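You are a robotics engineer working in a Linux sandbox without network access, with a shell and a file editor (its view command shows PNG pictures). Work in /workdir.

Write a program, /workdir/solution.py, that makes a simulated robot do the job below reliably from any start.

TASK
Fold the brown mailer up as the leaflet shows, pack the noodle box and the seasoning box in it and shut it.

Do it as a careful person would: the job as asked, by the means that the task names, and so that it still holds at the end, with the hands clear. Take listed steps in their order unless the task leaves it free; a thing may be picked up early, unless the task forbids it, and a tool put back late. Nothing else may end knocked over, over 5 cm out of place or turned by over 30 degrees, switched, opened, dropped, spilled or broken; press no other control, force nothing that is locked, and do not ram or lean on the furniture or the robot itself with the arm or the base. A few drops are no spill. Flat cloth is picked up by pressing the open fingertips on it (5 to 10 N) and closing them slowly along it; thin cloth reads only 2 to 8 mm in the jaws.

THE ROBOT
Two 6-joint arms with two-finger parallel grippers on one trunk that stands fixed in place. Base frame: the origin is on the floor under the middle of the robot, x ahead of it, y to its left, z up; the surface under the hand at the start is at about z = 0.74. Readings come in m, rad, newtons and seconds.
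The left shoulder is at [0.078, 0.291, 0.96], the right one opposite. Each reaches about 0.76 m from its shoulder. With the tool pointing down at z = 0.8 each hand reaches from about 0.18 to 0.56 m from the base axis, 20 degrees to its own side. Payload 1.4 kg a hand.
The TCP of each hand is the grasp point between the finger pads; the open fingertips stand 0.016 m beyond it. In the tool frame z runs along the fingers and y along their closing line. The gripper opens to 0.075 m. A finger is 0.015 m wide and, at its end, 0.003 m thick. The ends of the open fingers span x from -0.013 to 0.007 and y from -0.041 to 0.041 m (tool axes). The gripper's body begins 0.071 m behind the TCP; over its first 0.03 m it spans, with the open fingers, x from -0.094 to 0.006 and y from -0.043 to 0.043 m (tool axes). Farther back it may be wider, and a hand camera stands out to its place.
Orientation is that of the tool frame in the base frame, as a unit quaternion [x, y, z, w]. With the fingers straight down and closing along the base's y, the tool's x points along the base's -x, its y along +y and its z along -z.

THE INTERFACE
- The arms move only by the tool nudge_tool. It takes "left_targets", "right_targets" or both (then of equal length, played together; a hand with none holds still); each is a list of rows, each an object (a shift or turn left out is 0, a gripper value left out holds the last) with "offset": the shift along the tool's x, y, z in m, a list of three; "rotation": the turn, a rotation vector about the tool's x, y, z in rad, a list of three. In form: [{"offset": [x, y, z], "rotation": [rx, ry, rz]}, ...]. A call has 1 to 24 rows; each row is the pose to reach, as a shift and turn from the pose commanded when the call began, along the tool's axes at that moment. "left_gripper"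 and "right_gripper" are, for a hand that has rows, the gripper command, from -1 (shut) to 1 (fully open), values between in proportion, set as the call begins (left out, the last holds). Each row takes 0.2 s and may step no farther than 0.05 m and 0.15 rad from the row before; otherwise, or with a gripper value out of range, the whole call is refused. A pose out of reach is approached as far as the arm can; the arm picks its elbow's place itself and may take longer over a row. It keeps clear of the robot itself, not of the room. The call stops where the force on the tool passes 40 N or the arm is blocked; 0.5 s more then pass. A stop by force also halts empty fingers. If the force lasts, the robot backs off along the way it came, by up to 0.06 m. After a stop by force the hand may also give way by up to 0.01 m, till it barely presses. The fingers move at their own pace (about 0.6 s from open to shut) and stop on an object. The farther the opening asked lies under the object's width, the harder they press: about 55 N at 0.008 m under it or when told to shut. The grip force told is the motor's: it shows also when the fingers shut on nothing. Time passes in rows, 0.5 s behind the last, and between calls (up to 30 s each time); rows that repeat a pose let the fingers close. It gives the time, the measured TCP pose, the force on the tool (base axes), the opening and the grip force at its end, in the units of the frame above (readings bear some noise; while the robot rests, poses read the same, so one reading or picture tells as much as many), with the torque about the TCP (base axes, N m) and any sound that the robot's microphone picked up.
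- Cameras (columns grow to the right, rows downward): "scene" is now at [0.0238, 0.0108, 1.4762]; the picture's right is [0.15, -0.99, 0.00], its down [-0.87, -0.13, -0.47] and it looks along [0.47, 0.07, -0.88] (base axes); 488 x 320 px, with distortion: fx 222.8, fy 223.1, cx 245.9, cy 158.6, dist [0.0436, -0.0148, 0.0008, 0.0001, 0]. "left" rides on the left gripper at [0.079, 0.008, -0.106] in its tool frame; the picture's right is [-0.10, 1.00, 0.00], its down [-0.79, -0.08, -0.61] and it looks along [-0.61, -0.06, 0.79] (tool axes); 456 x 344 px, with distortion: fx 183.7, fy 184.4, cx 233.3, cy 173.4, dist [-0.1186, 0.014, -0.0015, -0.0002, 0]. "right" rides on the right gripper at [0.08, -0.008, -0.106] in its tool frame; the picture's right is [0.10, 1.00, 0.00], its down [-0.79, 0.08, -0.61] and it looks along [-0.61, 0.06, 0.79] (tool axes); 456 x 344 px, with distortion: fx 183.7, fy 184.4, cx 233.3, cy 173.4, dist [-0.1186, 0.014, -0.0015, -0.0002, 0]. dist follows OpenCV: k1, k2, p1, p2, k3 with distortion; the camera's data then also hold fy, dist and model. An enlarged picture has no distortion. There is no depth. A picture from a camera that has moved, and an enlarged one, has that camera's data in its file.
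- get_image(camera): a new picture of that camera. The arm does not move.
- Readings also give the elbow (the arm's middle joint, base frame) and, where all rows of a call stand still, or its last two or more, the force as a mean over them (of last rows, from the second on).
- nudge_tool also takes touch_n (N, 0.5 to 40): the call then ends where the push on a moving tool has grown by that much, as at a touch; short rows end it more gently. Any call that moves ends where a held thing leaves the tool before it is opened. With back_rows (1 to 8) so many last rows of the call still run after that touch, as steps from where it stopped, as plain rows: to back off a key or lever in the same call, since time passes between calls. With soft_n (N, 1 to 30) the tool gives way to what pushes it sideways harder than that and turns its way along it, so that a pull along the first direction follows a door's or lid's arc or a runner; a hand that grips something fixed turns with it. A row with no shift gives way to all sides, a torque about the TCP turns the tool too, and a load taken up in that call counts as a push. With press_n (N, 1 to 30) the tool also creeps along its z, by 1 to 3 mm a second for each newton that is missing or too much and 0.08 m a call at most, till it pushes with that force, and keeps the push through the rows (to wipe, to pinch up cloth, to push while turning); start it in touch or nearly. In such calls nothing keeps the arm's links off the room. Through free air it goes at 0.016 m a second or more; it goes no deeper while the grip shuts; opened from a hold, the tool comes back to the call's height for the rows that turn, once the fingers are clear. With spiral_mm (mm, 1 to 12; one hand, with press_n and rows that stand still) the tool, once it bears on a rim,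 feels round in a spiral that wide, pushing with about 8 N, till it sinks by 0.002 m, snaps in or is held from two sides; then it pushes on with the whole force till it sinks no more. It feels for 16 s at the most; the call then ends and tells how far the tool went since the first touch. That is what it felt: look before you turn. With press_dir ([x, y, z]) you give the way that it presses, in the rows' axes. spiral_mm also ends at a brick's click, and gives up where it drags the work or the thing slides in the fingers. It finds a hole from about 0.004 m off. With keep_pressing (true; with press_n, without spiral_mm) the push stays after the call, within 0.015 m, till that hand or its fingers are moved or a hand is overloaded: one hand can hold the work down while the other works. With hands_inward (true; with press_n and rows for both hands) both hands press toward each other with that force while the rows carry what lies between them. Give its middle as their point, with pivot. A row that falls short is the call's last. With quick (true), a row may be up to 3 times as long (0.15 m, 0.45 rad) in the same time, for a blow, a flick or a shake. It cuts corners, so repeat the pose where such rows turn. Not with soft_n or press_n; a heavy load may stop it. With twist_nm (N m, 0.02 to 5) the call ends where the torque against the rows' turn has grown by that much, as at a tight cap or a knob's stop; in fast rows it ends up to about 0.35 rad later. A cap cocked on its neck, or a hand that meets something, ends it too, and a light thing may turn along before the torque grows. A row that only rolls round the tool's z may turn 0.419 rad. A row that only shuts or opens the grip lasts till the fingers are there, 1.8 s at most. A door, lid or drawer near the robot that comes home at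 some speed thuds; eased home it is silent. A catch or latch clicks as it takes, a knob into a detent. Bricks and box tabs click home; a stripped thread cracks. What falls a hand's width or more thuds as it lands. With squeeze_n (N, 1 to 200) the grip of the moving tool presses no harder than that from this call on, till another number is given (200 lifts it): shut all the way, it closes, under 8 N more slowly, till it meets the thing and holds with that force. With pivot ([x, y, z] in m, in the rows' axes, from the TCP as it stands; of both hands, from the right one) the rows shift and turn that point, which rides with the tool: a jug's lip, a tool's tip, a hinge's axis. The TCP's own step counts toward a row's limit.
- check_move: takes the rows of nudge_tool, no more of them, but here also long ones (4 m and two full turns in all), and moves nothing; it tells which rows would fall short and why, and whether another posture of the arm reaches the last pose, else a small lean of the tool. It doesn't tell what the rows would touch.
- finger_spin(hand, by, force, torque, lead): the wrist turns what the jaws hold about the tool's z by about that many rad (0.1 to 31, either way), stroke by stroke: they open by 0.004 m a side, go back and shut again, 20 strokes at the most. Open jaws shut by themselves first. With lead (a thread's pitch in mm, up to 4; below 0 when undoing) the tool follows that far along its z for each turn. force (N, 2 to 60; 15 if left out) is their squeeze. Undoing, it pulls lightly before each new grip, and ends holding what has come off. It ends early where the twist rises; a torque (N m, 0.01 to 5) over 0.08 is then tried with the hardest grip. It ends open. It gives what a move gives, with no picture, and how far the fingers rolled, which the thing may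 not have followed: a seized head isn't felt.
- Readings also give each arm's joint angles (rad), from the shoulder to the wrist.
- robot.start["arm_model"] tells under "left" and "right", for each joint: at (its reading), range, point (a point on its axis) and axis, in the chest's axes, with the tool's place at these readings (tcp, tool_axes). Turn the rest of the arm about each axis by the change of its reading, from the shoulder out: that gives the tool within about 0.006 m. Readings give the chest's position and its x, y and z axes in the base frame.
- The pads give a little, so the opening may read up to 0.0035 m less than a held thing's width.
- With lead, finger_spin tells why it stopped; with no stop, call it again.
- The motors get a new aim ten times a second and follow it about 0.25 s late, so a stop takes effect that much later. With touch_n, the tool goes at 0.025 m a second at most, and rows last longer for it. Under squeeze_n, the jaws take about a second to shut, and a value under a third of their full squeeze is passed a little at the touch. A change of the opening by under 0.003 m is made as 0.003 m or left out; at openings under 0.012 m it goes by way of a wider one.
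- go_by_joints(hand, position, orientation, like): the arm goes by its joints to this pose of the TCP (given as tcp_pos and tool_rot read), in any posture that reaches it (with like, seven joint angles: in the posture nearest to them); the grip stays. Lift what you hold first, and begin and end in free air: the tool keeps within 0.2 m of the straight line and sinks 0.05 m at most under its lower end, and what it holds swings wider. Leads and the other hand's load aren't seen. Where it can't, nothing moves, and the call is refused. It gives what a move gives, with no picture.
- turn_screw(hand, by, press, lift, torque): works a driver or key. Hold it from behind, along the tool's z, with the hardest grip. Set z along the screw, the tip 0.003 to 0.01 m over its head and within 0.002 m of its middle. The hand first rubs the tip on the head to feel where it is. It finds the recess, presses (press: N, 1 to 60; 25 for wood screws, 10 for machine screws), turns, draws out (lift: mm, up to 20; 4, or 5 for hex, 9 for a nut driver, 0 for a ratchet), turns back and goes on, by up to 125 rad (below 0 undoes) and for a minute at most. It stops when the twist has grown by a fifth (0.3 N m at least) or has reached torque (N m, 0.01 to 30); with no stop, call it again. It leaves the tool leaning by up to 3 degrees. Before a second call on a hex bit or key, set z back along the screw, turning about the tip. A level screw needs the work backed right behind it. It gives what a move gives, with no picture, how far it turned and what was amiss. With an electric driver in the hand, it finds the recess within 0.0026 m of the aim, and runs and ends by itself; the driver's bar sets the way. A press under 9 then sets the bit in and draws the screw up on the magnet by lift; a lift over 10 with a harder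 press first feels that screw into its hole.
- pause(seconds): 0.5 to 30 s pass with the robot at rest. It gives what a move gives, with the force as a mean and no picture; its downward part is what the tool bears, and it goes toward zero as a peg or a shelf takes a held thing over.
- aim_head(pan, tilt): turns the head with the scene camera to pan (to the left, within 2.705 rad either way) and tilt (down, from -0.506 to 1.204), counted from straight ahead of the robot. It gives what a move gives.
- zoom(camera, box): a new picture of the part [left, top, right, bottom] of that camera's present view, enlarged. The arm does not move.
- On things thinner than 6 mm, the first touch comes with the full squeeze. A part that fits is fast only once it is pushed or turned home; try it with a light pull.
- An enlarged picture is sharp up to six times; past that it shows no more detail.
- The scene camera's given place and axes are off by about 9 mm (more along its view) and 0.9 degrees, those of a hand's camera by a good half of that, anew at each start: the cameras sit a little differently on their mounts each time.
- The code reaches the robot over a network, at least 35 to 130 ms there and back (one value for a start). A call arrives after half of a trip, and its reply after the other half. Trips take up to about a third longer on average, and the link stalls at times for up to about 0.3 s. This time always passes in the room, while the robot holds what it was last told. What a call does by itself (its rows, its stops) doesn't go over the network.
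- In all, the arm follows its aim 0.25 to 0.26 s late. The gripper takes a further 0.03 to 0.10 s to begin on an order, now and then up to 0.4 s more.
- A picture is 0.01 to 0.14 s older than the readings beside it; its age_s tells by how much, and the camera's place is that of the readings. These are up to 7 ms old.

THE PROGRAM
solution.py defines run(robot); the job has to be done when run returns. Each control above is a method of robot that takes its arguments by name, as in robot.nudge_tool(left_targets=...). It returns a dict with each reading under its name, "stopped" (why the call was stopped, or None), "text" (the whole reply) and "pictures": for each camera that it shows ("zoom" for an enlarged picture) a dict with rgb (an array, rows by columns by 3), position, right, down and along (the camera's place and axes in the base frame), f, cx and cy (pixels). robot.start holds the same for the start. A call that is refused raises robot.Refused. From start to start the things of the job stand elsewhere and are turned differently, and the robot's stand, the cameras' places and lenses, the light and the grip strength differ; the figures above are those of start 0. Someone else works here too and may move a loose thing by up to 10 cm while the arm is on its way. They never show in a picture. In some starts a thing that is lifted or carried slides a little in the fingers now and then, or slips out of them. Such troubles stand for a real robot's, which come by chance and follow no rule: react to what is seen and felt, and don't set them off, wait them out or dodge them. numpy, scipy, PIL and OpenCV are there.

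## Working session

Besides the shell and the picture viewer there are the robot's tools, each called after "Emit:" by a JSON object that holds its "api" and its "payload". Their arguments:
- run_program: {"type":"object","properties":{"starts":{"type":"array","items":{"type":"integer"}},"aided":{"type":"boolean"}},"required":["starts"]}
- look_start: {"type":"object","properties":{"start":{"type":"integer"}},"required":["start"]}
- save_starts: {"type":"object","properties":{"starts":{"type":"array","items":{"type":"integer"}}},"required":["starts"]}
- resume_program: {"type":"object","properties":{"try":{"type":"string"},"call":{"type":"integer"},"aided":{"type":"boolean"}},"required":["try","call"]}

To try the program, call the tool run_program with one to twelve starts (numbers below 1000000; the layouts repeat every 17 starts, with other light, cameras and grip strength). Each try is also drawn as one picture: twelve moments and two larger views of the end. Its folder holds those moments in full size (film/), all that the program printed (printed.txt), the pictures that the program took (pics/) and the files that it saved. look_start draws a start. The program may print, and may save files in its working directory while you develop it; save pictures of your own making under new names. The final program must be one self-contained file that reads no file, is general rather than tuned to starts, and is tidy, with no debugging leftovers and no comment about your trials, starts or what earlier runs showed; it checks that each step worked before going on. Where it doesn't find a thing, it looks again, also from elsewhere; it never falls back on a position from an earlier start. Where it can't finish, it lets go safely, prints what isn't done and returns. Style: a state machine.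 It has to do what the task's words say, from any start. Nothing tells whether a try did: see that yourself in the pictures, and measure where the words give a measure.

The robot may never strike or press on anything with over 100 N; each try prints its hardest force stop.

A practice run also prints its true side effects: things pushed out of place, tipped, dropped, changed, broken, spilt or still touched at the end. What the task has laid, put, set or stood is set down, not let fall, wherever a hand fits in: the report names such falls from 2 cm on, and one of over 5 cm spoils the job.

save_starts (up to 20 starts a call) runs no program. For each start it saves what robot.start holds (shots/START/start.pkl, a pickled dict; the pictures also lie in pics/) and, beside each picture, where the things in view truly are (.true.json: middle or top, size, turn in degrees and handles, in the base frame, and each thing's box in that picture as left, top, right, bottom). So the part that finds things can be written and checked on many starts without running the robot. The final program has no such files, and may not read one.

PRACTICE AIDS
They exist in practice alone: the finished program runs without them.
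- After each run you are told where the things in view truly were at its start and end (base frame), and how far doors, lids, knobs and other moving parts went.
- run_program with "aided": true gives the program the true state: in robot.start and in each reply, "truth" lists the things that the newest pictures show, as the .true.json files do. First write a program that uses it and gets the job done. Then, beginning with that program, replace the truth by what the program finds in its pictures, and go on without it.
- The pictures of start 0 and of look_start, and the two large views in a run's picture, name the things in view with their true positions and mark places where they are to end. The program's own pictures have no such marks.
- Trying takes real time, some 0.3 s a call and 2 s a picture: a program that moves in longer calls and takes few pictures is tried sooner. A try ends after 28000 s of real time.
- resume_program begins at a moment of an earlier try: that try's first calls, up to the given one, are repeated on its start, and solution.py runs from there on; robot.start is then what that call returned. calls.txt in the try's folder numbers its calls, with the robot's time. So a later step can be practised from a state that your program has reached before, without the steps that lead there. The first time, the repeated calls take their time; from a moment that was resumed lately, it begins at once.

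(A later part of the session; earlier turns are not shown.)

View /workdir/runs/050_start0/film.png

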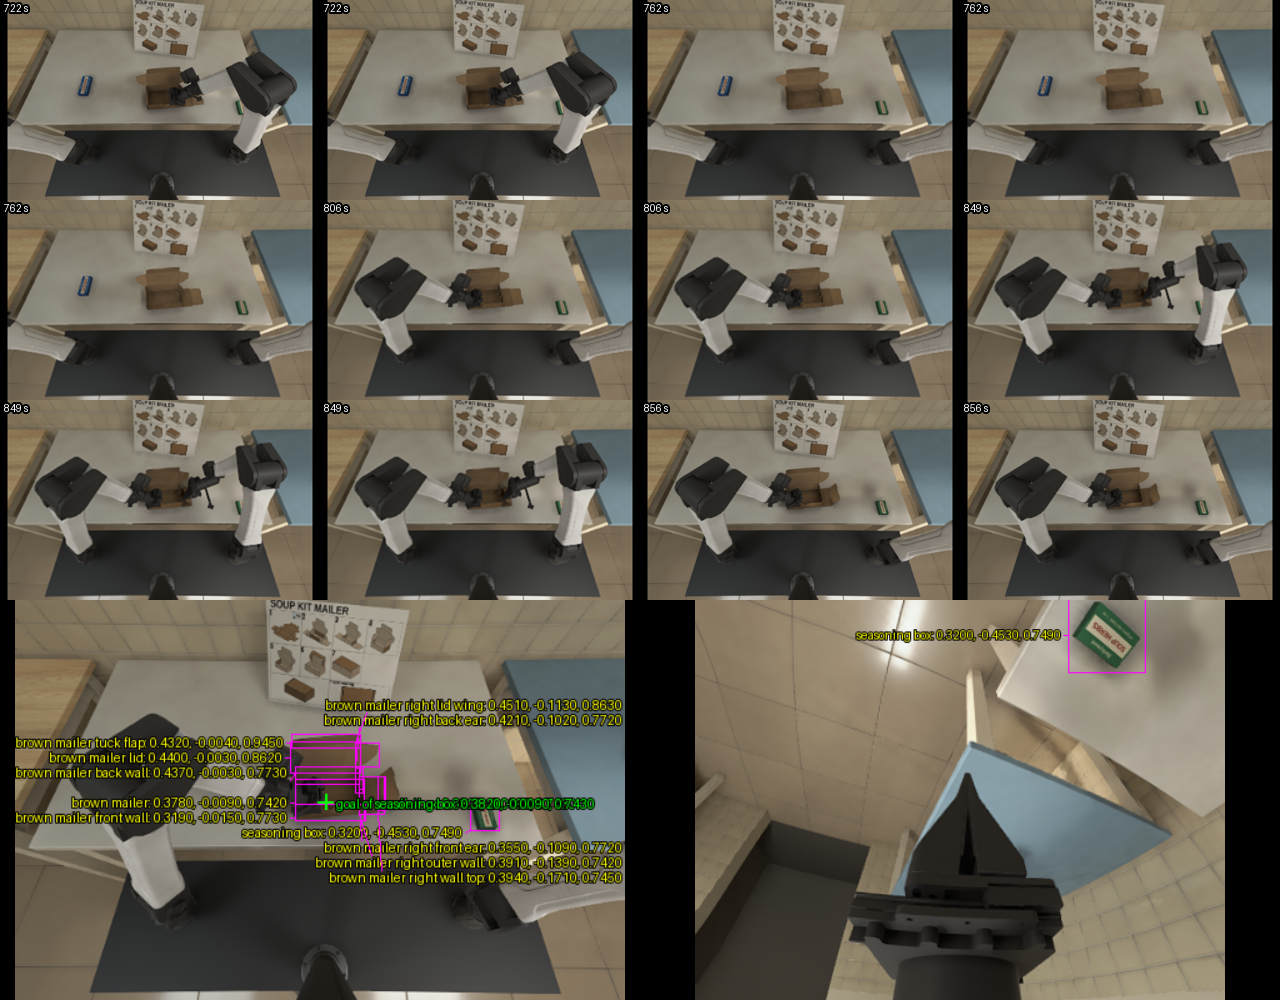

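```bash
cd /workdir && cat src/a_geom.py src/b_arm.py src/c_model.py
```

```text
"""Folds a roll-end mailer, packs the noodle box and the seasoning box in it and shuts it.

Lengths are in mm, hinge angles in degrees, poses 4 x 4 matrices. A hand's pose is that of the
point between the ends of its fingers. The mailer's frame lies on the table under the middle of
its base, with x along the base, y toward the lid and z up.
"""
import re

import cv2
import numpy as np
from scipy.ndimage import map_coordinates
from scipy.optimize import least_squares
from scipy.spatial import ConvexHull
from scipy.spatial.transform import Rotation

# ---------------------------------------------------------------- geometry

EX, EY, EZ = np.eye(3)
TABLE = 740.0


def vec(*values):
    return np.array(values, float)


def unit(v):
    v = np.asarray(v, float)
    return v / np.linalg.norm(v, axis=-1, keepdims=True)


def sin(degrees):
    return np.sin(np.radians(degrees))


def cos(degrees):
    return np.cos(np.radians(degrees))


def wrap(degrees):
    return (degrees + 180) % 360 - 180


def rotation(w):
    """Matrix of the rotation vector w (rad)."""
    return cv2.Rodrigues(np.asarray(w, float))[0]


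def rotation_vector(R):
    return Rotation.from_matrix(R[:3, :3]).as_rotvec()


def pose(p=(0, 0, 0), R=None):
    T = np.eye(4)
    T[:3, 3] = p
    if R is not None:
        T[:3, :3] = R
    return T


def shift(x=0.0, y=0.0, z=0.0):
    return pose((x, y, z))


def turn(axis, degrees, about=(0, 0, 0)):
    R = rotation(unit(axis) * np.radians(degrees))
    return pose(about - R @ np.asarray(about, float), R)


def placed(x, y, yaw):
    """A frame that lies on the table."""
    return shift(x, y, TABLE) @ turn(EZ, yaw)


def yaw_of(T):
    return np.degrees(np.arctan2(T[1, 0], T[0, 0]))


def inverse(T):
    return pose(-T[:3, :3].T @ T[:3, 3], T[:3, :3].T)


def apply(T, points):
    return np.asarray(points, float) @ T[:3, :3].T + T[:3, 3]


def twist(x):
    return pose(x[:3], rotation(x[3:]))


def untwist(T):
    return np.r_[T[:3, 3], rotation_vector(T)]


def between(A, B, t):
    w = rotation_vector(A[:3, :3].T @ B[:3, :3])
    return pose(A[:3, 3] + t * (B[:3, 3] - A[:3, 3]), A[:3, :3] @ rotation(w * t))


def apart(A, B):
    """Distance (mm) and angle (degrees) between two poses."""
    x = untwist(inverse(A) @ B)
    return np.linalg.norm(x[:3]), np.degrees(np.linalg.norm(x[3:]))


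def hand(at, pointing, camera):
    """Pose of a hand with its fingers along `pointing` and its camera on the side `camera`."""
    z = unit(pointing)
    x = unit(camera - z * np.dot(camera, z))
    return pose(at, np.column_stack([x, np.cross(z, x), z]))


class Trouble(Exception):
    """A step has not gone as it should."""


# ---------------------------------------------------------------- arms

JOINT_LOW = vec(-2.58, -1.535, 0.035, -1.535, 0.035, -2.059)
JOINT_HIGH = vec(3.01, 2.059, 3.054, 1.535, 3.106, 2.059)
JOINT_STIFFNESS = vec(270, 330, 230, 19, 17.5, 14)
JOINT_FLEX = vec(0.0006, 0.0006, 0.0006, 0.009, 0.009, 0.009)
JOINT_FRICTION = vec(0.7, 2.2, 1.6, 0.18, 0.14, 0.14)
UPPER_ARM, FOREARM, WRIST_LINK = 264.0, vec(245, 0, 60), 74.0
WRIST_TO_TIP = vec(44, 0, 182.3)
TIP_TO_TCP = shift(z=-16)
FINGERS_DOWN = np.diag([-1.0, 1.0, -1.0])
FULL_WIDTH = 75.0
CALL_ROWS = 24
WORK_CENTRE = shift(370, 0, 780)


def about_x(a):
    c, s = np.cos(a), np.sin(a)
    return np.array([[1, 0, 0], [0, c, -s], [0, s, c]])


def about_y(a):
    c, s = np.cos(a), np.sin(a)
    return np.array([[c, 0, s], [0, 1, 0], [-s, 0, c]])


def about_z(a):
    c, s = np.cos(a), np.sin(a)
    return np.array([[c, -s, 0], [s, c, 0], [0, 0, 1]])


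class Arm:
    """Kinematics of one arm, as its motors read and as it truly stands.

    `errors` holds the offsets of the six joints, of the arm's base and of the hand's camera.
    """

    def __init__(self, name):
        self.name = name
        self.side = 1.0 if name == "left" else -1.0
        self.base = vec(60, 300 * self.side, 960)
        self.errors = np.zeros(18)
        self.joints = self.aimed = self.force = self.width = self.mount = self.ends = None

    def links(self, q):
        """Frames of the upper arm, the forearm, the wrist link and the hand."""
        s = self.side
        swing = about_z(-s * q[0])
        upper = pose(self.base + 20 * swing[:, 0], swing @ about_y(q[1]))
        fore = pose(apply(upper, UPPER_ARM * EZ), swing @ about_y(q[1] + q[2] - np.pi / 2))
        wrist = pose(apply(fore, FOREARM), swing @ about_y(q[1] + q[2] + q[3] - np.pi))
        R = wrist[:3, :3] @ about_x(s * (q[4] - np.pi / 2)) @ about_z(s * q[5]) @ FINGERS_DOWN
        return upper, fore, wrist, pose(apply(wrist, -WRIST_LINK * EZ) + R @ WRIST_TO_TIP, R)

    def forward(self, q):
        return self.links(q)[3]

    def backward(self, T):
        """Joint angles for a pose, and by how much the arm could stretch further (mm)."""
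        s, R = self.side, T[:3, :3]
        w = T[:3, 3] - R @ WRIST_TO_TIP - self.base
        azimuth = np.arctan2(w[1], w[0])
        M = about_z(-azimuth) @ R @ FINGERS_DOWN
        pitch = np.arctan2(M[0, 2], M[2, 2])
        lean = np.arcsin(np.clip(-M[1, 2], -1, 1))
        roll = np.arctan2(M[1, 0], M[1, 1])
        x = np.hypot(w[0], w[1]) - 20 + WRIST_LINK * np.sin(pitch)
        z = w[2] + WRIST_LINK * np.cos(pitch)
        a, b, d = UPPER_ARM, np.hypot(FOREARM[0], FOREARM[2]), np.hypot(x, z)
        bend = np.arccos(np.clip((d * d - a * a - b * b) / (2 * a * b), -1, 1))
        q1 = np.arctan2(x, z) - np.arctan2(b * np.sin(bend), a + b * np.cos(bend))
        q2 = bend + np.arctan2(FOREARM[2], FOREARM[0])
        q3 = (pitch - q1 - q2) % (2 * np.pi) - np.pi
        return vec(-s * azimuth, q1, q2, q3, s * lean + np.pi / 2, s * roll), a + b - d

    def base_error(self, errors=None):
        errors = self.errors if errors is None else errors
        return WORK_CENTRE @ twist(errors[6:12]) @ inverse(WORK_CENTRE)

    def true_pose(self, q, errors=None):
        errors = self.errors if errors is None else errors
        return self.base_error(errors) @ self.forward(q + errors[:6])

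    def camera_pose(self, q, errors=None):
        errors = self.errors if errors is None else errors
        return self.true_pose(q, errors) @ self.mount @ twist(errors[12:])

    def solve(self, T):
        """Joint readings at which the hand truly has the pose T, and their margin (rad)."""
        q, spare = self.backward(inverse(self.base_error()) @ T)
        q = q - self.errors[:6]
        return q, min((q - JOINT_LOW).min(), (JOINT_HIGH - q).min(), spare / 100)

    def margin(self, poses):
        return min(self.solve(T)[1] for T in poses)

    def bridge(self, start, goal):
        """Rows of joint angles on the straight line after `start`, as few as the limit on a row allows."""
        count = 1
        while True:
            rows = list(np.linspace(start, goal, count + 1))
            poses = [self.forward(q) for q in rows]
            worst = (np.array([apart(A, B) for A, B in zip(poses, poses[1:])]) / (44, 8)).max()
            if worst <= 1:
                return rows[1:]
            count = max(count + 1, int(count * worst))

    def levers(self, q):
        """The torque (N m) on each joint for each newton at the fingers' end."""
        here = self.true_pose(q)[:3, 3]
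        return np.array([self.true_pose(q + d)[:3, 3] - here for d in 1e-3 * np.eye(6)])

    def pushing(self, T, force):
        """The pose to command so that the soft arm stands at T while it pushes with this force (N)."""
        q = self.solve(T)[0]
        return self.true_pose(q + self.levers(q) @ force * (1 / JOINT_STIFFNESS + JOINT_FLEX))

    @property
    def push(self):
        """The force with which the fingers' end pushes, as told by how far the joints give."""
        torques = JOINT_STIFFNESS * (self.aimed - self.joints) / JOINT_FRICTION
        return np.linalg.lstsq(self.levers(self.joints) / JOINT_FRICTION[:, None], torques, rcond=None)[0]

    @property
    def pose(self):
        return self.true_pose(self.joints - JOINT_FLEX * JOINT_STIFFNESS * (self.aimed - self.joints))

    @property
    def aim(self):
        return self.true_pose(self.aimed)


def evened(tracks):
    """The same lists, the shorter ones filled up with their last entry."""
    count = max(len(rows) for rows in tracks.values())
    return {arm: (list(rows) + [rows[-1]] * count)[:count] for arm, rows in tracks.items()}


class Rig:
    """The robot's controls, in true poses."""

    def __init__(self, robot):
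        self.robot = robot
        self.left, self.right = self.arms = Arm("left"), Arm("right")
        self.heard = ""
        self.read(robot.start)
        self.settle()

    def settle(self):
        """After a stop, as at the start, the arms are told to be where they are."""
        for arm in self.arms:
            arm.aimed = arm.joints

    def other(self, arm):
        return self.right if arm is self.left else self.left

    def read(self, reply):
        for arm in self.arms:
            R = Rotation.from_quat(reply[arm.name + "_tool_rot"]).as_matrix()
            tcp = pose(1000 * np.asarray(reply[arm.name + "_tcp_pos"]), R)
            arm.joints = arm.backward(tcp @ inverse(TIP_TO_TCP))[0]
            arm.force = np.asarray(reply[arm.name + "_contact_force"], float)
            arm.width = 1000 * reply[arm.name + "_gripper_width"]
        self.heard += reply["text"]
        return reply

    def play(self, tracks, widths=None, **options):
        """Runs rows of joint angles ({arm: rows}) to their end.

        A stop because card has sprung from the fingers lets both arms go slack; they are then taken on again.
        """
        tracks = evened(tracks)
        while any(tracks.values()):
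            call = dict(options)
            for arm, rows in tracks.items():
                origin = inverse(arm.forward(arm.aimed) @ TIP_TO_TCP)
                steps = [untwist(origin @ arm.forward(q) @ TIP_TO_TCP) for q in rows[:CALL_ROWS]]
                call[arm.name + "_targets"] = [
                    {"offset": (x[:3] / 1000).tolist(), "rotation": x[3:].tolist()} for x in steps]
                if widths and arm in widths:
                    call[arm.name + "_gripper"] = float(np.clip(2 * widths[arm] / FULL_WIDTH - 1, -1, 1))
            reply = self.read(self.robot.nudge_tool(**call))
            emptied = re.search(r"row (\d+).*left the tool", reply["stopped"] or "")
            if emptied:
                rest = {arm: tracks.get(arm, [arm.aimed] * CALL_ROWS)[int(emptied[1]) - 1:] for arm in self.arms}
                self.settle()
                back = evened({arm: arm.bridge(arm.aimed, rows[0]) for arm, rows in rest.items()})
                tracks = evened({arm: back[arm] + rows[1:] * (arm in tracks) for arm, rows in rest.items()})
            elif reply["stopped"] or "short by" in reply["text"]:
                self.settle()
                raise Trouble("a move was cut short: %s" % (reply["stopped"] or "out of reach"))
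            else:
                for arm, rows in tracks.items():
                    arm.aimed, tracks[arm] = rows[:CALL_ROWS][-1], rows[CALL_ROWS:]

    def rows(self, ways, step=40.0, swing=7.5):
        """Joint rows along straight lines through the poses in {arm: poses}, played together."""
        count = max(len(way) for way in ways.values())
        ways = {arm: [arm.aim] + way for arm, way in evened(ways).items()}
        tracks = {arm: [] for arm in ways}
        for i in range(count):
            gaps = np.array([apart(way[i], way[i + 1]) for way in ways.values()])
            n = max(1, int(np.ceil((gaps / (step, swing)).max())))
            for arm, way in ways.items():
                for k in range(1, n + 1):
                    q, margin = arm.solve(between(way[i], way[i + 1], k / n))
                    if margin < 0:
                        raise Trouble("a pose lies out of the %s arm's reach" % arm.name)
                    tracks[arm].append(q)
        return tracks

    def move(self, ways, widths=None, step=40.0, swing=7.5, rest=0, **options):
        tracks = self.rows(ways, step, swing)
        self.play({arm: rows + rows[-1:] * rest for arm, rows in tracks.items()}, widths, **options)

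    def sweep(self, arm, way, width=None, rest=0):
        """Goes through these joint angles on straight lines of the joints."""
        rows = [q for a, b in zip([arm.aimed] + way, way) for q in arm.bridge(a, b)]
        self.play({arm: rows + rows[-1:] * rest}, None if width is None else {arm: width})

    def grip(self, widths, rows=3, **options):
        self.play({arm: [arm.aimed] * rows for arm in widths}, widths, **options)


# ---------------------------------------------------------------- the mailer

CARD = 3.0
WALL_Y, SIDE_X, EAR_X, WING_X = 59.0, 98.0, 95.0, 87.3
TOP_X, INNER_X, LID_Y, FLAP_Y = 161.4, 168.2, 122.0, 237.0


class Panel:
    """A flat part of the blank: its outline and the crease by which it hangs on its parent."""

    def __init__(self, parent, pivot, outward, outline, holes=()):
        self.parent = parent
        self.pivot = vec(*pivot, CARD / 2)
        self.outward = vec(*outward, 0)
        self.axis = np.cross(self.outward, EZ)
        outline = np.array(outline, float)
        if cv2.contourArea(outline.astype(np.float32), True) < 0:
            outline = outline[::-1]
        self.outline = outline
        hull = cv2.convexHull(outline.astype(np.float32))[:, 0].astype(float)
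        along = unit(np.roll(hull, -1, 0) - hull)
        self.sides = np.column_stack([along[:, 1], -along[:, 0]])
        self.limits = (self.sides * hull).sum(1)
        self.points, self.normals = self.sample(outline)
        self.holes = [self.sample(np.array(hole, float)) for hole in holes]

    @staticmethod
    def sample(outline, spacing=5.0):
        """Points along the straight edges of an outline, with their outward normals."""
        points, normals = [], []
        for a, b in zip(outline, np.roll(outline, -1, 0)):
            length = np.linalg.norm(b - a)
            if length > 9:
                t = (b - a) / length
                for u in np.linspace(2.5, length - 2.5, max(2, int(length / spacing))):
                    points.append((*(a + t * u), CARD / 2))
                    normals.append((t[1], -t[0], 0))
        return np.array(points), np.array(normals)

    def outside(self, points):
        """How far points of the blank's plane lie outside the panel (below 0: inside)."""
        return (points[..., :2] @ self.sides.T - self.limits).max(-1)


def mirrored(half):
    return half + [(-x, y) for x, y in half[::-1]]


def make_panels():
    panels = {
        "base": Panel(None, (0, 0), (0, 1), mirrored([(SIDE_X, -WALL_Y), (SIDE_X, WALL_Y)])),
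        "front": Panel("base", (0, -WALL_Y), (0, -1), mirrored(
            [(5, -112.5), (9.5, -117), (10.4, -121), (EAR_X, -121), (EAR_X, -WALL_Y)])),
        "back": Panel("base", (0, WALL_Y), (0, 1), mirrored([(EAR_X, WALL_Y), (EAR_X, LID_Y)])),
        "lid": Panel("back", (0, LID_Y), (0, 1), mirrored([(WING_X, LID_Y), (WING_X, FLAP_Y)])),
        "flap": Panel("lid", (0, FLAP_Y), (0, 1), mirrored(
            [(82.3, FLAP_Y), (82.4, 271.3), (78.4, 284.4), (69.8, 291.2), (60, 293.6)])),
    }
    ear = [(EAR_X, 62.2), (145.2, 62.2), (149.3, 66.2), (149.3, 103.7), (124.8, 117.4), (EAR_X, 119.7)]
    inner = [(INNER_X, 55.9), (228, 52.8), (228, 40.5), (231, 39), (231, 23.5), (228, 22)]
    sided = {
        "front ear": ("front", EAR_X, [(x, -y) for x, y in ear]),
        "back ear": ("back", EAR_X, ear),
        "outer": ("base", SIDE_X, [(SIDE_X, -59.7), (TOP_X, -59.7), (TOP_X, 59.7), (SIDE_X, 59.7)]),
        "top": ("outer", TOP_X, [(TOP_X, -56.2), (INNER_X, -55.9), (INNER_X, 55.9), (TOP_X, 56.2)]),
        "inner": ("top", INNER_X, inner + [(x, -y) for x, y in inner[::-1]]),
        "wing": ("lid", WING_X, [(WING_X, 124.5), (102, 129), (115, 138), (128.5, 153.5), (140.7, 173.6),
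                                 (140.9, 210.5), (WING_X, 229.9)]),
    }
    for s in (1, -1):
        for name, (parent, x, outline) in sided.items():
            parent = (parent, s) if parent in sided else parent
            panels[name, s] = Panel(parent, (s * x, 0), (s, 0), [(s * x, y) for x, y in outline])
    return panels


PANELS = make_panels()
NAMES = list(PANELS)
HINGES = NAMES[1:]


def cut_edges(name):
    """Which points on a panel's outline lie on a cut edge, not on a crease."""
    points, cut = PANELS[name].points, True
    for hinge in HINGES:
        if name in (hinge, PANELS[hinge].parent):
            cut &= abs((points - PANELS[hinge].pivot) @ PANELS[hinge].outward) > 1
    return cut


CUT = np.concatenate([cut_edges(name) for name in NAMES])


def hangs_on(name, hinge):
    return name is not None and (name == hinge or hangs_on(PANELS[name].parent, hinge))


class Mailer:
    """Where the mailer lies and how far each crease is folded."""

    def __init__(self, frame, angles=None):
        self.frame = frame
        self.angles = dict(angles or dict.fromkeys(HINGES, 0.0))

    def changed(self, angles=None, frame=None):
        return Mailer(self.frame if frame is None else frame, {**self.angles, **(angles or {})})

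    def frames(self):
        """For each panel, the pose that takes points of the flat blank to where they are."""
        frames = {"base": self.frame}
        for name in HINGES:
            panel = PANELS[name]
            frames[name] = frames[panel.parent] @ turn(panel.axis, self.angles[name], panel.pivot)
        return frames

    def corners(self):
        frames = self.frames()
        return np.vstack([apply(frames[n], np.insert(p.outline, 2, CARD / 2, 1)) for n, p in PANELS.items()])


def cast(frames, eye, points):
    """For rays from the eye through points: the first panel hit (-1: none) and how far along."""
    nearest, hit = np.full(len(points), np.inf), np.full(len(points), -1)
    for i, (name, panel) in enumerate(PANELS.items()):
        back = inverse(frames[name])
        origin = apply(back, eye)
        rays = apply(back, points) - origin
        t = (CARD / 2 - origin[2]) / np.where(abs(rays[:, 2]) < 1e-6, 1e-6, rays[:, 2])
        closer = (t > 0) & (t < nearest) & (panel.outside(origin + rays * t[:, None]) < 0.3)
        nearest[closer], hit[closer] = t[closer], i
    return hit, nearest
```

```bash
cd /workdir && cat src/j_fold.py src/k_steps.py
```

```text
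# ---------------------------------------------------------------- folding

FINGER_END = np.array(block((-9, 6), (-3, 3), (0,)), float)
PEEL_WIDTH = 30.0


def set_angle(folded):
    """The angle to which a crease springs back after it has been held at this fold."""
    return 0.64 * folded - 7


def attitude(azimuth, lean, camera, side=1):
    """A hand that leans from the vertical to point toward an azimuth, with its camera toward another.

    The azimuths count from the mailer's x axis, or from its mirror image if `side` is -1.
    """
    pointing = vec(side * cos(azimuth) * sin(lean), sin(azimuth) * sin(lean), -cos(lean))
    return hand((0, 0, 0), pointing, vec(side * cos(camera), sin(camera), 0))


def schedule(side, *keys):
    """The attitude for each angle of a crease, from keys (angle, azimuth, lean, camera)."""
    angles, *columns = zip(*keys)
    return lambda angle: attitude(*(np.interp(angle, angles, c) for c in columns), side)


def ramp(*keys):
    """The function that runs straight through these keys (argument, value)."""
    return lambda x: np.interp(x, *zip(*keys))


def touching(point, direction, turned):
    """Pose of a shut hand whose fingers' end meets a face at this point, going in this direction."""
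    R = pose(R=turned[:3, :3])
    return pose(point - direction * (apply(R, FINGER_END) @ direction).max()) @ R


class Folder(Mover):

    def arm_toward(self, direction):
        """The arm on the side to which this direction of the mailer's frame points."""
        return self.left if (self.mailer.frame[:3, :3] @ direction)[1] > 0 else self.right

    def approach(self, arm, T, width):
        """Goes to a pose near the mailer and makes sure that the mailer still lies there."""
        before = self.mailer.frame
        self.travel(arm, T, width, keep=10)
        self.look_at_mailer()
        far, turned = apart(before, self.mailer.frame)
        if far > 6 or turned > 3:
            raise Trouble("the mailer has been moved")

    def hold_down(self, arm, spot, turned, force):
        """Pins the mailer with shut fingertips on a spot that lies flat on the table."""
        T = self.mailer.frame @ touching(vec(*spot, CARD), -EZ, turned)
        self.approach(arm, T @ shift(z=-45), 0)
        self.move({arm: [T @ shift(z=-8), T, arm.pushing(shift(z=-2) @ T, -force * EZ)]}, step=10, rest=1)
        say(self, arm, tag="hold")
        if abs(arm.pose[2, 3] - T[2, 3]) > 7 or arm.push[2] > -force / 2:
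            raise Trouble("the %s hand does not bear on the card" % arm.name)

    def pinch(self, arm, grasp, opening=26.0):
        """Takes an upright panel between the fingers; `grasp` is the hand's pose in the mailer's frame."""
        self.approach(arm, self.mailer.frame @ grasp @ shift(z=-55), opening)
        T = self.mailer.frame @ grasp
        self.move({arm: [T @ shift(z=-45), T]}, step=15, rest=1)
        self.grip({arm: 0})
        say(self, arm, tag="pinch")

    def let_go(self, arm):
        """Lifts fingertips off the card that they pin."""
        T = shift(z=14) @ arm.pose
        self.move({arm: [arm.pose, T]}, step=7, rest=1)
        self.move({arm: [T @ shift(z=-45)]})
        say(self, arm, tag="let go")

    def release(self, arm, opening=26.0):
        """Opens the fingers and draws them back."""
        self.grip({arm: opening})
        self.move({arm: [arm.aim @ shift(z=-55)]}, step=20)

    def slip_under(self, arm, T, outward):
        """Brings shut fingertips down beside a raised edge and slides them to the pose T under it, off the table."""
        T = shift(z=max(0, TABLE + 8 - T[2, 3])) @ T
        self.travel(arm, pose(32 * outward + 25 * EZ) @ T, 0)
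        self.move({arm: [pose(30 * outward + 4 * EZ) @ T]}, step=12, rest=1)
        say(self, arm, tag="beside %.1f" % (T[2, 3] - TABLE + 4))
        sunk = np.clip(T[2, 3] + 4 - arm.pose[2, 3], 0, 8)
        self.move({arm: [pose(22 * outward + sunk * EZ) @ T, pose(sunk * EZ) @ T]}, step=8)
        say(self, arm, tag="under")

    def peel(self, arm, edge, inward, length, force, camera):
        """Bends a flat panel up by the friction of a finger that presses on its free edge.

        `inward` is the azimuth from the edge to the crease, `force` what it takes to break the crease.
        """
        frame = self.mailer.frame
        turned, edge = pose(R=frame[:3, :3]) @ attitude(inward, 4, camera), apply(frame, (*edge, 0))
        inward = frame[:3, :3] @ vec(cos(inward), sin(inward), 0)
        radial = 2.7 * force

        def finger_at(along, height):
            return pose(edge + (along + PEEL_WIDTH / 2) * inward + (height + 1) * EZ) @ turned

        self.travel(arm, finger_at(-14, 35), PEEL_WIDTH)
        self.move({arm: [finger_at(-14, 8), arm.pushing(finger_at(-14, -3), -5 * EZ),
                         arm.pushing(finger_at(-2, -3), (radial + 1) * inward - 4 * EZ)]}, step=8, rest=1)
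        say(self, arm, tag="edge")
        way = []
        for a in range(5, 61, 5):
            across = force * min(1, a / 20)
            push = (radial * cos(a) + across * sin(a)) * inward + (across * cos(a) - radial * sin(a)) * EZ
            way.append(arm.pushing(finger_at(length * (1 - cos(a)) - 2, length * sin(a)), push))
        self.move({arm: way}, step=9, rest=1)
        say(self, arm, tag="peeled")
        top = length * sin(60)
        self.move({arm: [finger_at(length / 2, top + 2), finger_at(-12, top + 8), finger_at(-20, top + 28)]}, step=12)

    def bearing(self, angles, panel, spot, turned):
        """Pose of a shut hand that bears on a spot of a panel's outer face when the mailer is folded so."""
        frame = self.mailer.changed(angles).frames()[panel]
        return touching(apply(frame, (*spot, 0)), frame[:3, 2], self.mailer.frame @ turned), frame[:3, 2]

    def bend(self, arm, hinge, spot, turned, start, goal, seconds=10.0, effort=None, give=None):
        """Pushes a panel round its crease, lets the fold set and leaves the panel as it springs back.

        At each angle, `turned` gives the hand's attitude, `effort` its force and `give` how the parent panel yields.
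        """
        effort = effort or ramp((start, 0), (start + 30, 2))

        def at(angle):
            angles = {hinge: angle, **({PANELS[hinge].parent: give(angle)} if give else {})}
            return self.bearing(angles, hinge, spot, turned(angle))

        brisk = min(goal, 130)
        stages = [np.linspace(start, brisk, int((brisk - start) / 9) + 2)]
        stages += [[angle] for angle in np.linspace(brisk, goal, int(np.ceil((goal - brisk) / 4)) + 1)[1:]]
        for angles in stages:
            self.move({arm: [arm.pushing(at(a)[0], effort(a) * at(a)[1]) for a in angles]}, step=12, rest=1)
        T, normal = at(goal)
        for _ in range(3):
            short = (T[:3, 3] - arm.pose[:3, 3]) @ normal
            say(self, arm, tag="bend %s %.0f short %.1f" % (hinge, goal, short))
            if short < 1.0 or arm.push @ normal > 18:
                break
            self.move({arm: [pose(min(short, 4) * normal) @ arm.aim]}, rest=1)
        self.read(self.robot.pause(seconds=seconds))
        say(self, arm, tag="held")
        self.move({arm: [at(a)[0] for a in np.linspace(goal, set_angle(goal) - 16, 7)]}, step=15)
        self.mailer = self.mailer.changed({hinge: set_angle(goal)})
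        if hinge in ("front", "back"):
            self.mailer = self.mailer.changed({(hinge + " ear", side): -16 for side in (1, -1)})

    def look_at_crease(self, hinge, top=110):
        self.look_at_mailer(*[{hinge: a} for a in range(0, top, 22) if abs(a - self.mailer.angles[hinge]) > 11])
        return self.mailer.angles[hinge]


# ---------------------------------------------------------------- the leaflet's steps

SIDE_CREASES = "outer", "top", "inner"


def side_angles(side, outer, upper):
    """A side wall's creases, with the fold `upper` shared by the two along its top."""
    return {("outer", side): outer, ("top", side): upper / 2, ("inner", side): upper / 2}


class Packer(Folder):

    @property
    def far(self):
        """The end of the mailer's x axis that points away from the robot, while its lid lies to a side."""
        return 1 if self.mailer.frame[0, 0] > 0 else -1

    def lift_flap(self):
        """Bends the tuck flap a little, so that a finger gets under the lid."""
        holder, worker = self.arm_toward(-EY), self.arm_toward(EY)
        self.hold_down(holder, (0, 195), attitude(90, 45, 180, self.far), 20)
        self.peel(worker, (0, 293.6), 270, 56.6, 5.2, 90 + 90 * self.far)
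        self.let_go(holder)
        self.mailer = self.mailer.changed({"flap": 24})
        self.park()
        self.look_at_crease("flap", 40)

    def lift_front(self):
        holder, worker = self.arm_toward(EY), self.arm_toward(-EY)
        self.hold_down(holder, (30 * self.far, 0), attitude(270, 45, 180, self.far), 20)
        self.peel(worker, (30 * self.far, -121), 90, 62, 5.3, 90 + 90 * self.far)
        self.let_go(holder)
        self.mailer = self.mailer.changed({"front": 24})
        self.park()
        self.look_at_crease("front", 40)

    def fold_back(self):
        holder, worker = self.arm_toward(-EY), self.arm_toward(EY)
        self.hold_down(holder, (0, -32), attitude(90, 58, 180, self.far), 15)
        outward = self.mailer.frame[:3, 1]
        if self.mailer.angles["back"] < 40:
            start, flap = self.mailer.angles["back"], self.mailer.angles["flap"]

            def under_flap(back, lid, flap):
                angles = {"back": back, "lid": lid, "flap": flap}
                return self.bearing(angles, "flap", (0, 275), attitude(270, 55, 180, self.far))

            self.slip_under(worker, under_flap(start, 0, flap - 6)[0], outward)
            way = [under_flap(a, 12 * min(1, (a - start) / 24), flap + 5 * min(1, (a - start) / 24))
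                   for a in (start + 4, start + 8, *np.linspace(start + 12, 104, 13))]
            self.move({worker: [worker.pushing(T, normal) for T, normal in way]}, step=20, rest=1)
            say(self, worker, tag="raise")
            self.read(self.robot.pause(seconds=5))
            self.move({worker: [under_flap(a, lid, flap)[0] for a, lid in ((92, 9), (80, 5), (68, 2), (56, 0), (44, 0))]},
                      step=25)
            self.mailer = self.mailer.changed({"back": 54})
            if self.look_at_crease("back") < 40:
                raise Trouble("the back wall does not come up")
        turned = schedule(self.far, (95, 270, 65, 180), (140, 270, 35, 180))
        start = self.mailer.angles["back"] - 10
        T = self.bearing({"back": start}, "back", (0, 108), turned(start))[0]
        self.travel(worker, pose(80 * outward + 5 * EZ) @ T, 0, keep=8)
        self.bend(worker, "back", (0, 108), turned, start, 150, 25, ramp((50, 0), (80, 3), (134, 4), (146, 10)))
        self.move({worker: [pose(60 * outward + 10 * EZ) @ worker.pose]})
        self.let_go(holder)
        self.park()
        self.look_at_crease("back")

    def fold_front(self):
        holder, worker = self.arm_toward(EY), self.arm_toward(-EY)
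        self.hold_down(holder, (-24 * self.far, 25), attitude(28, 28, 180, self.far), 15)
        outward, spot = -self.mailer.frame[:3, 1], (-24 * self.far, -106)
        turned = schedule(self.far, (40, 90, 55, 180), (100, 90, 60, 180))
        start = self.mailer.angles["front"]
        self.slip_under(worker, self.bearing({"front": start - 6}, "front", spot, turned(start))[0], outward)
        self.bend(worker, "front", spot, turned, start + 4, 156, 25, ramp((25, 0), (45, 3), (134, 3), (146, 10)))
        self.move({worker: [pose(40 * outward + 40 * EZ) @ worker.pose]})
        self.let_go(holder)
        self.park()
        self.look_at_crease("front")

    def front_grasp(self, x, lean, side):
        """A hand that pinches the front wall and leans toward this end of it."""
        wall = inverse(self.mailer.frame) @ self.mailer.frames()["front"]
        return pose(apply(wall, (x * side, -98, CARD / 2))) @ attitude(180, lean, 0, side)

    def face_front(self):
        """Turns the mailer by its front wall so that this faces the robot."""
        arm, grasp = self.arm_toward(EY), self.front_grasp(35, 20, -self.far)
        self.pinch(arm, grasp)
        goal = placed(380, 0, -90)
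        self.move({arm: [T @ grasp for T in line(self.mailer.frame, goal)]}, step=20, swing=5, rest=2)
        say(self, arm, tag="turned")
        self.release(arm)
        self.mailer = self.mailer.changed(frame=goal)
        self.park(arm)
        self.look_at_mailer(spread=LYING * 2)

    def hold_front(self, side, force):
        """The hand that does not work on this side pinches the front wall and presses the mailer on the table."""
        holder, grasp = self.arm_toward(-side * EX), self.front_grasp(26, 47, -side)
        self.pinch(holder, grasp)
        self.move({holder: [self.press_on(holder, grasp, force)]}, step=4, rest=1)
        return holder

    def fold_in(self, arm, hinge, spot, turned, least, give=None):
        """Folds an ear or a wing over, further each time, until it stays at the angle `least`."""
        goal = 147
        for _ in range(3):
            if self.mailer.angles[hinge] >= least:
                return
            start = self.mailer.angles[hinge] - 14
            T = self.bearing({hinge: start}, hinge, spot, turned(start))[0]
            self.travel(arm, T @ shift(z=-40), 0, keep=8)
            self.bend(arm, hinge, spot, turned, start, goal, give=give)
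            self.move({arm: [arm.pose @ shift(z=-60)]})
            goal = min(goal + (87 - self.look_at_crease(hinge)) / 1.5, 162)
        if self.mailer.angles[hinge] < least:
            raise Trouble("the %s springs back" % hinge[0])

    def fold_ears(self, side):
        worker, holder = self.arm_toward(side * EX), self.hold_front(side, 14)
        back = self.mailer.angles["back"]
        locked = self.mailer.angles["inner", -side] > 70
        self.fold_in(worker, ("back ear", side), (134 * side, 83), schedule(side, (20, 193, 49, 285), (145, 110, 47, 250)),
                     81, ramp((100, back), (147, back if locked else min(back, 76))))
        self.fold_in(worker, ("front ear", side), (137 * side, -83), schedule(side, (20, 163, 40, 217), (145, 188, 38, 195)), 81)
        if self.mailer.angles["back"] < 85:
            self.right_back(side)
        self.park(worker)
        self.unhold(side)

    def unhold(self, side):
        holder = self.arm_toward(-side * EX)
        self.move({holder: [holder.pose]})
        self.release(holder)
        self.park(holder)
        self.look_at_mailer()

    def press_on(self, arm, grasp, force):
        """The pose at which a hand that pinches the mailer presses it on the table."""
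        return arm.pushing(self.mailer.frame @ grasp, -force * EZ)

    def look_at_side(self, side, *guesses):
        """Fits a side wall from guesses (outer crease, the two upper creases together)."""
        self.look_at_mailer(*[side_angles(side, *guess) for guess in guesses])
        angles = self.mailer.angles
        return angles["outer", side], angles["top", side] + angles["inner", side]

    def raise_side(self, side):
        """Tilts the mailer so that a finger gets under a side flap, and folds this up."""
        worker, holder = self.arm_toward(side * EX), self.arm_toward(-side * EX)
        grasp, turned = self.front_grasp(26, 47, -side), attitude(180, 55, 270, side)
        self.pinch(holder, grasp)
        frame = self.mailer.frame
        outward = side * frame[:3, 0]

        def under(angle, radius):
            return self.bearing({("outer", side): angle}, ("outer", side), (side * (SIDE_X + radius), -35), turned)

        self.travel(worker, pose(40 * outward + 30 * EZ) @ under(0, 125)[0], 0)
        self.move({holder: [frame @ turn(EY, -7 * side, (-SIDE_X * side, 0, 0)) @ grasp]}, step=5, swing=2, rest=1)
        say(self, holder, tag="tilted")
        self.slip_under(worker, under(0, 112)[0], outward)
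        self.move({holder: [self.press_on(holder, grasp, 12)], worker: [under(12, 114)[0]]}, step=6, swing=2, rest=1)
        say(self, worker, holder, tag="level")
        way = [under(*key) for key in ((22, 114), (32, 112), (42, 108), (50, 95), (56, 75), (60, 52))]
        self.move({worker: [worker.pushing(T, 1.5 * normal) for T, normal in way]}, step=14)
        say(self, worker, tag="raised")
        self.bend(worker, ("outer", side), (side * (SIDE_X + 52), -35), lambda angle: turned, 66, 96, 6)
        self.move({worker: [pose(70 * outward + 10 * EZ) @ worker.pose]})
        self.park(worker)
        if self.look_at_side(side, (50, 0), (35, 0), (0, 0), (50, 30))[0] < 35:
            raise Trouble("the side wall does not come up")

    def right_back(self, side):
        """Brings the back wall upright again, by a push on a wing of the lid."""
        worker, turned = self.arm_toward(side * EX), attitude(172, 55, 0, side)
        start = self.mailer.angles["back"] - 9
        way = [self.bearing({"back": a}, ("wing", side), (125 * side, 190), turned)[0] for a in np.linspace(start, 93, 6)]
        self.travel(worker, way[0] @ shift(z=-50), 0, keep=10)
        self.move({worker: way}, step=15, rest=2)
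        say(self, worker, tag="upright")
        self.move({worker: way[-2:1:-1] + [way[2] @ shift(z=-60)]}, step=12)
        say(self, worker, tag="left")
        self.mailer = self.mailer.changed({"back": 84})

    def astride(self, side, angles, depth, tilt, width=None):
        """An open hand with one fingertip on the inner wall, `depth` from its crease, and the other outside.

        Gives its pose, the way the fingertip pushes and the opening at which the other one meets the outer wall.
        """
        turned = turn(EY, side * tilt) @ attitude(90, 40 - tilt / 5, 270)
        angles = {(name, side): a for name, a in zip(SIDE_CREASES, angles)}
        T, normal = self.bearing(angles, ("inner", side), (side * (INNER_X + depth), -5), turned)
        if width is None:
            width = (SIDE_X + CARD / 2 - side * (inverse(self.mailer.frame) @ T)[0, 3]) / cos(tilt) - 2
        across = T[:3, 1] * np.sign(side * T[:3, 1] @ self.mailer.frame[:3, 0])
        return pose((width / 2 + 2) * across) @ T, normal, width

    def roll_side(self, side):
        worker = self.arm_toward(side * EX)
        outward = side * self.mailer.frame[:3, 0]
        opening = self.astride(side, (90, 90, 0), 18, 55)[2]

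        def opened(outer, top, force):
            T, normal, _ = self.astride(side, (outer, top, 0), 18, 55, opening)
            return worker.pushing(T, force * normal - 5 * (top / 90) ** 2 * outward)

        start = self.mailer.angles["outer", side] - 5
        self.travel(worker, pose(35 * outward) @ opened(start, 0, 0), opening, keep=8)
        self.move({worker: [opened(a, 0, 1) for a in np.linspace(start, 90, 5)]}, step=12)
        for tops in ((8, 20, 35), (50, 65), (80, 92)):
            self.move({worker: [opened(90, top, 7) for top in tops]}, step=6, rest=1)
            say(self, worker, tag="top %d" % tops[-1])
        for top, inner, depth, tilt, down in ((95, 15, 22, 45, 6), (95, 30, 28, 28, 5), (95, 46, 35, 10, 3), (95, 60, 42, 0, 1)):
            T, _, width = self.astride(side, (90, top, inner), depth, tilt)
            self.move({worker: [worker.pushing(T, -5 * outward - down * EZ)]}, {worker: width}, swing=5, rest=1, squeeze_n=25)
            say(self, worker, tag="close %d" % width)
        home = 0
        for tilt in (0,) + (8, -2) * 7:
            at = shift(side * (SIDE_X + CARD / 2 - worker.width / 2), -5, 24)
            T = self.mailer.frame @ at @ turn(EY, side * tilt) @ attitude(90, 40, 270)
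            self.move({worker: [worker.pushing(T, -3 * outward - 3 * EZ)]}, {worker: 0}, swing=4, rest=1, squeeze_n=25)
            say(self, worker, tag="rock %d" % tilt)
            home += worker.width < 10.3
            if home == 2:
                break
        self.move({worker: [worker.pose]})
        self.grip({worker: worker.width + 20})
        self.move({worker: [shift(z=75) @ worker.aim]}, step=20)
        self.mailer = self.mailer.changed(side_angles(side, 90, 180))
        self.park(worker)
        self.look_at_side(side, (90, 180), (50, 100))
        say(self, worker, tag="rolled")

    def seat_side(self, side):
        """Presses on the rolled wall's top, so that its tabs go home."""
        worker = self.arm_toward(side * EX)
        T = self.mailer.frame @ touching(vec(92 * side, 0, 67), -EZ, attitude(90, 30, 0, side))
        self.travel(worker, shift(z=25) @ T, 0, keep=10)
        self.move({worker: [shift(z=6) @ T, T]}, step=8, rest=1)
        for force in (10, 22):
            self.move({worker: [worker.pushing(shift(z=-1) @ T, -force * EZ)]}, rest=2)
            say(self, worker, tag="seat %d %s" % (force, worker.force))
        self.let_go(worker)
```

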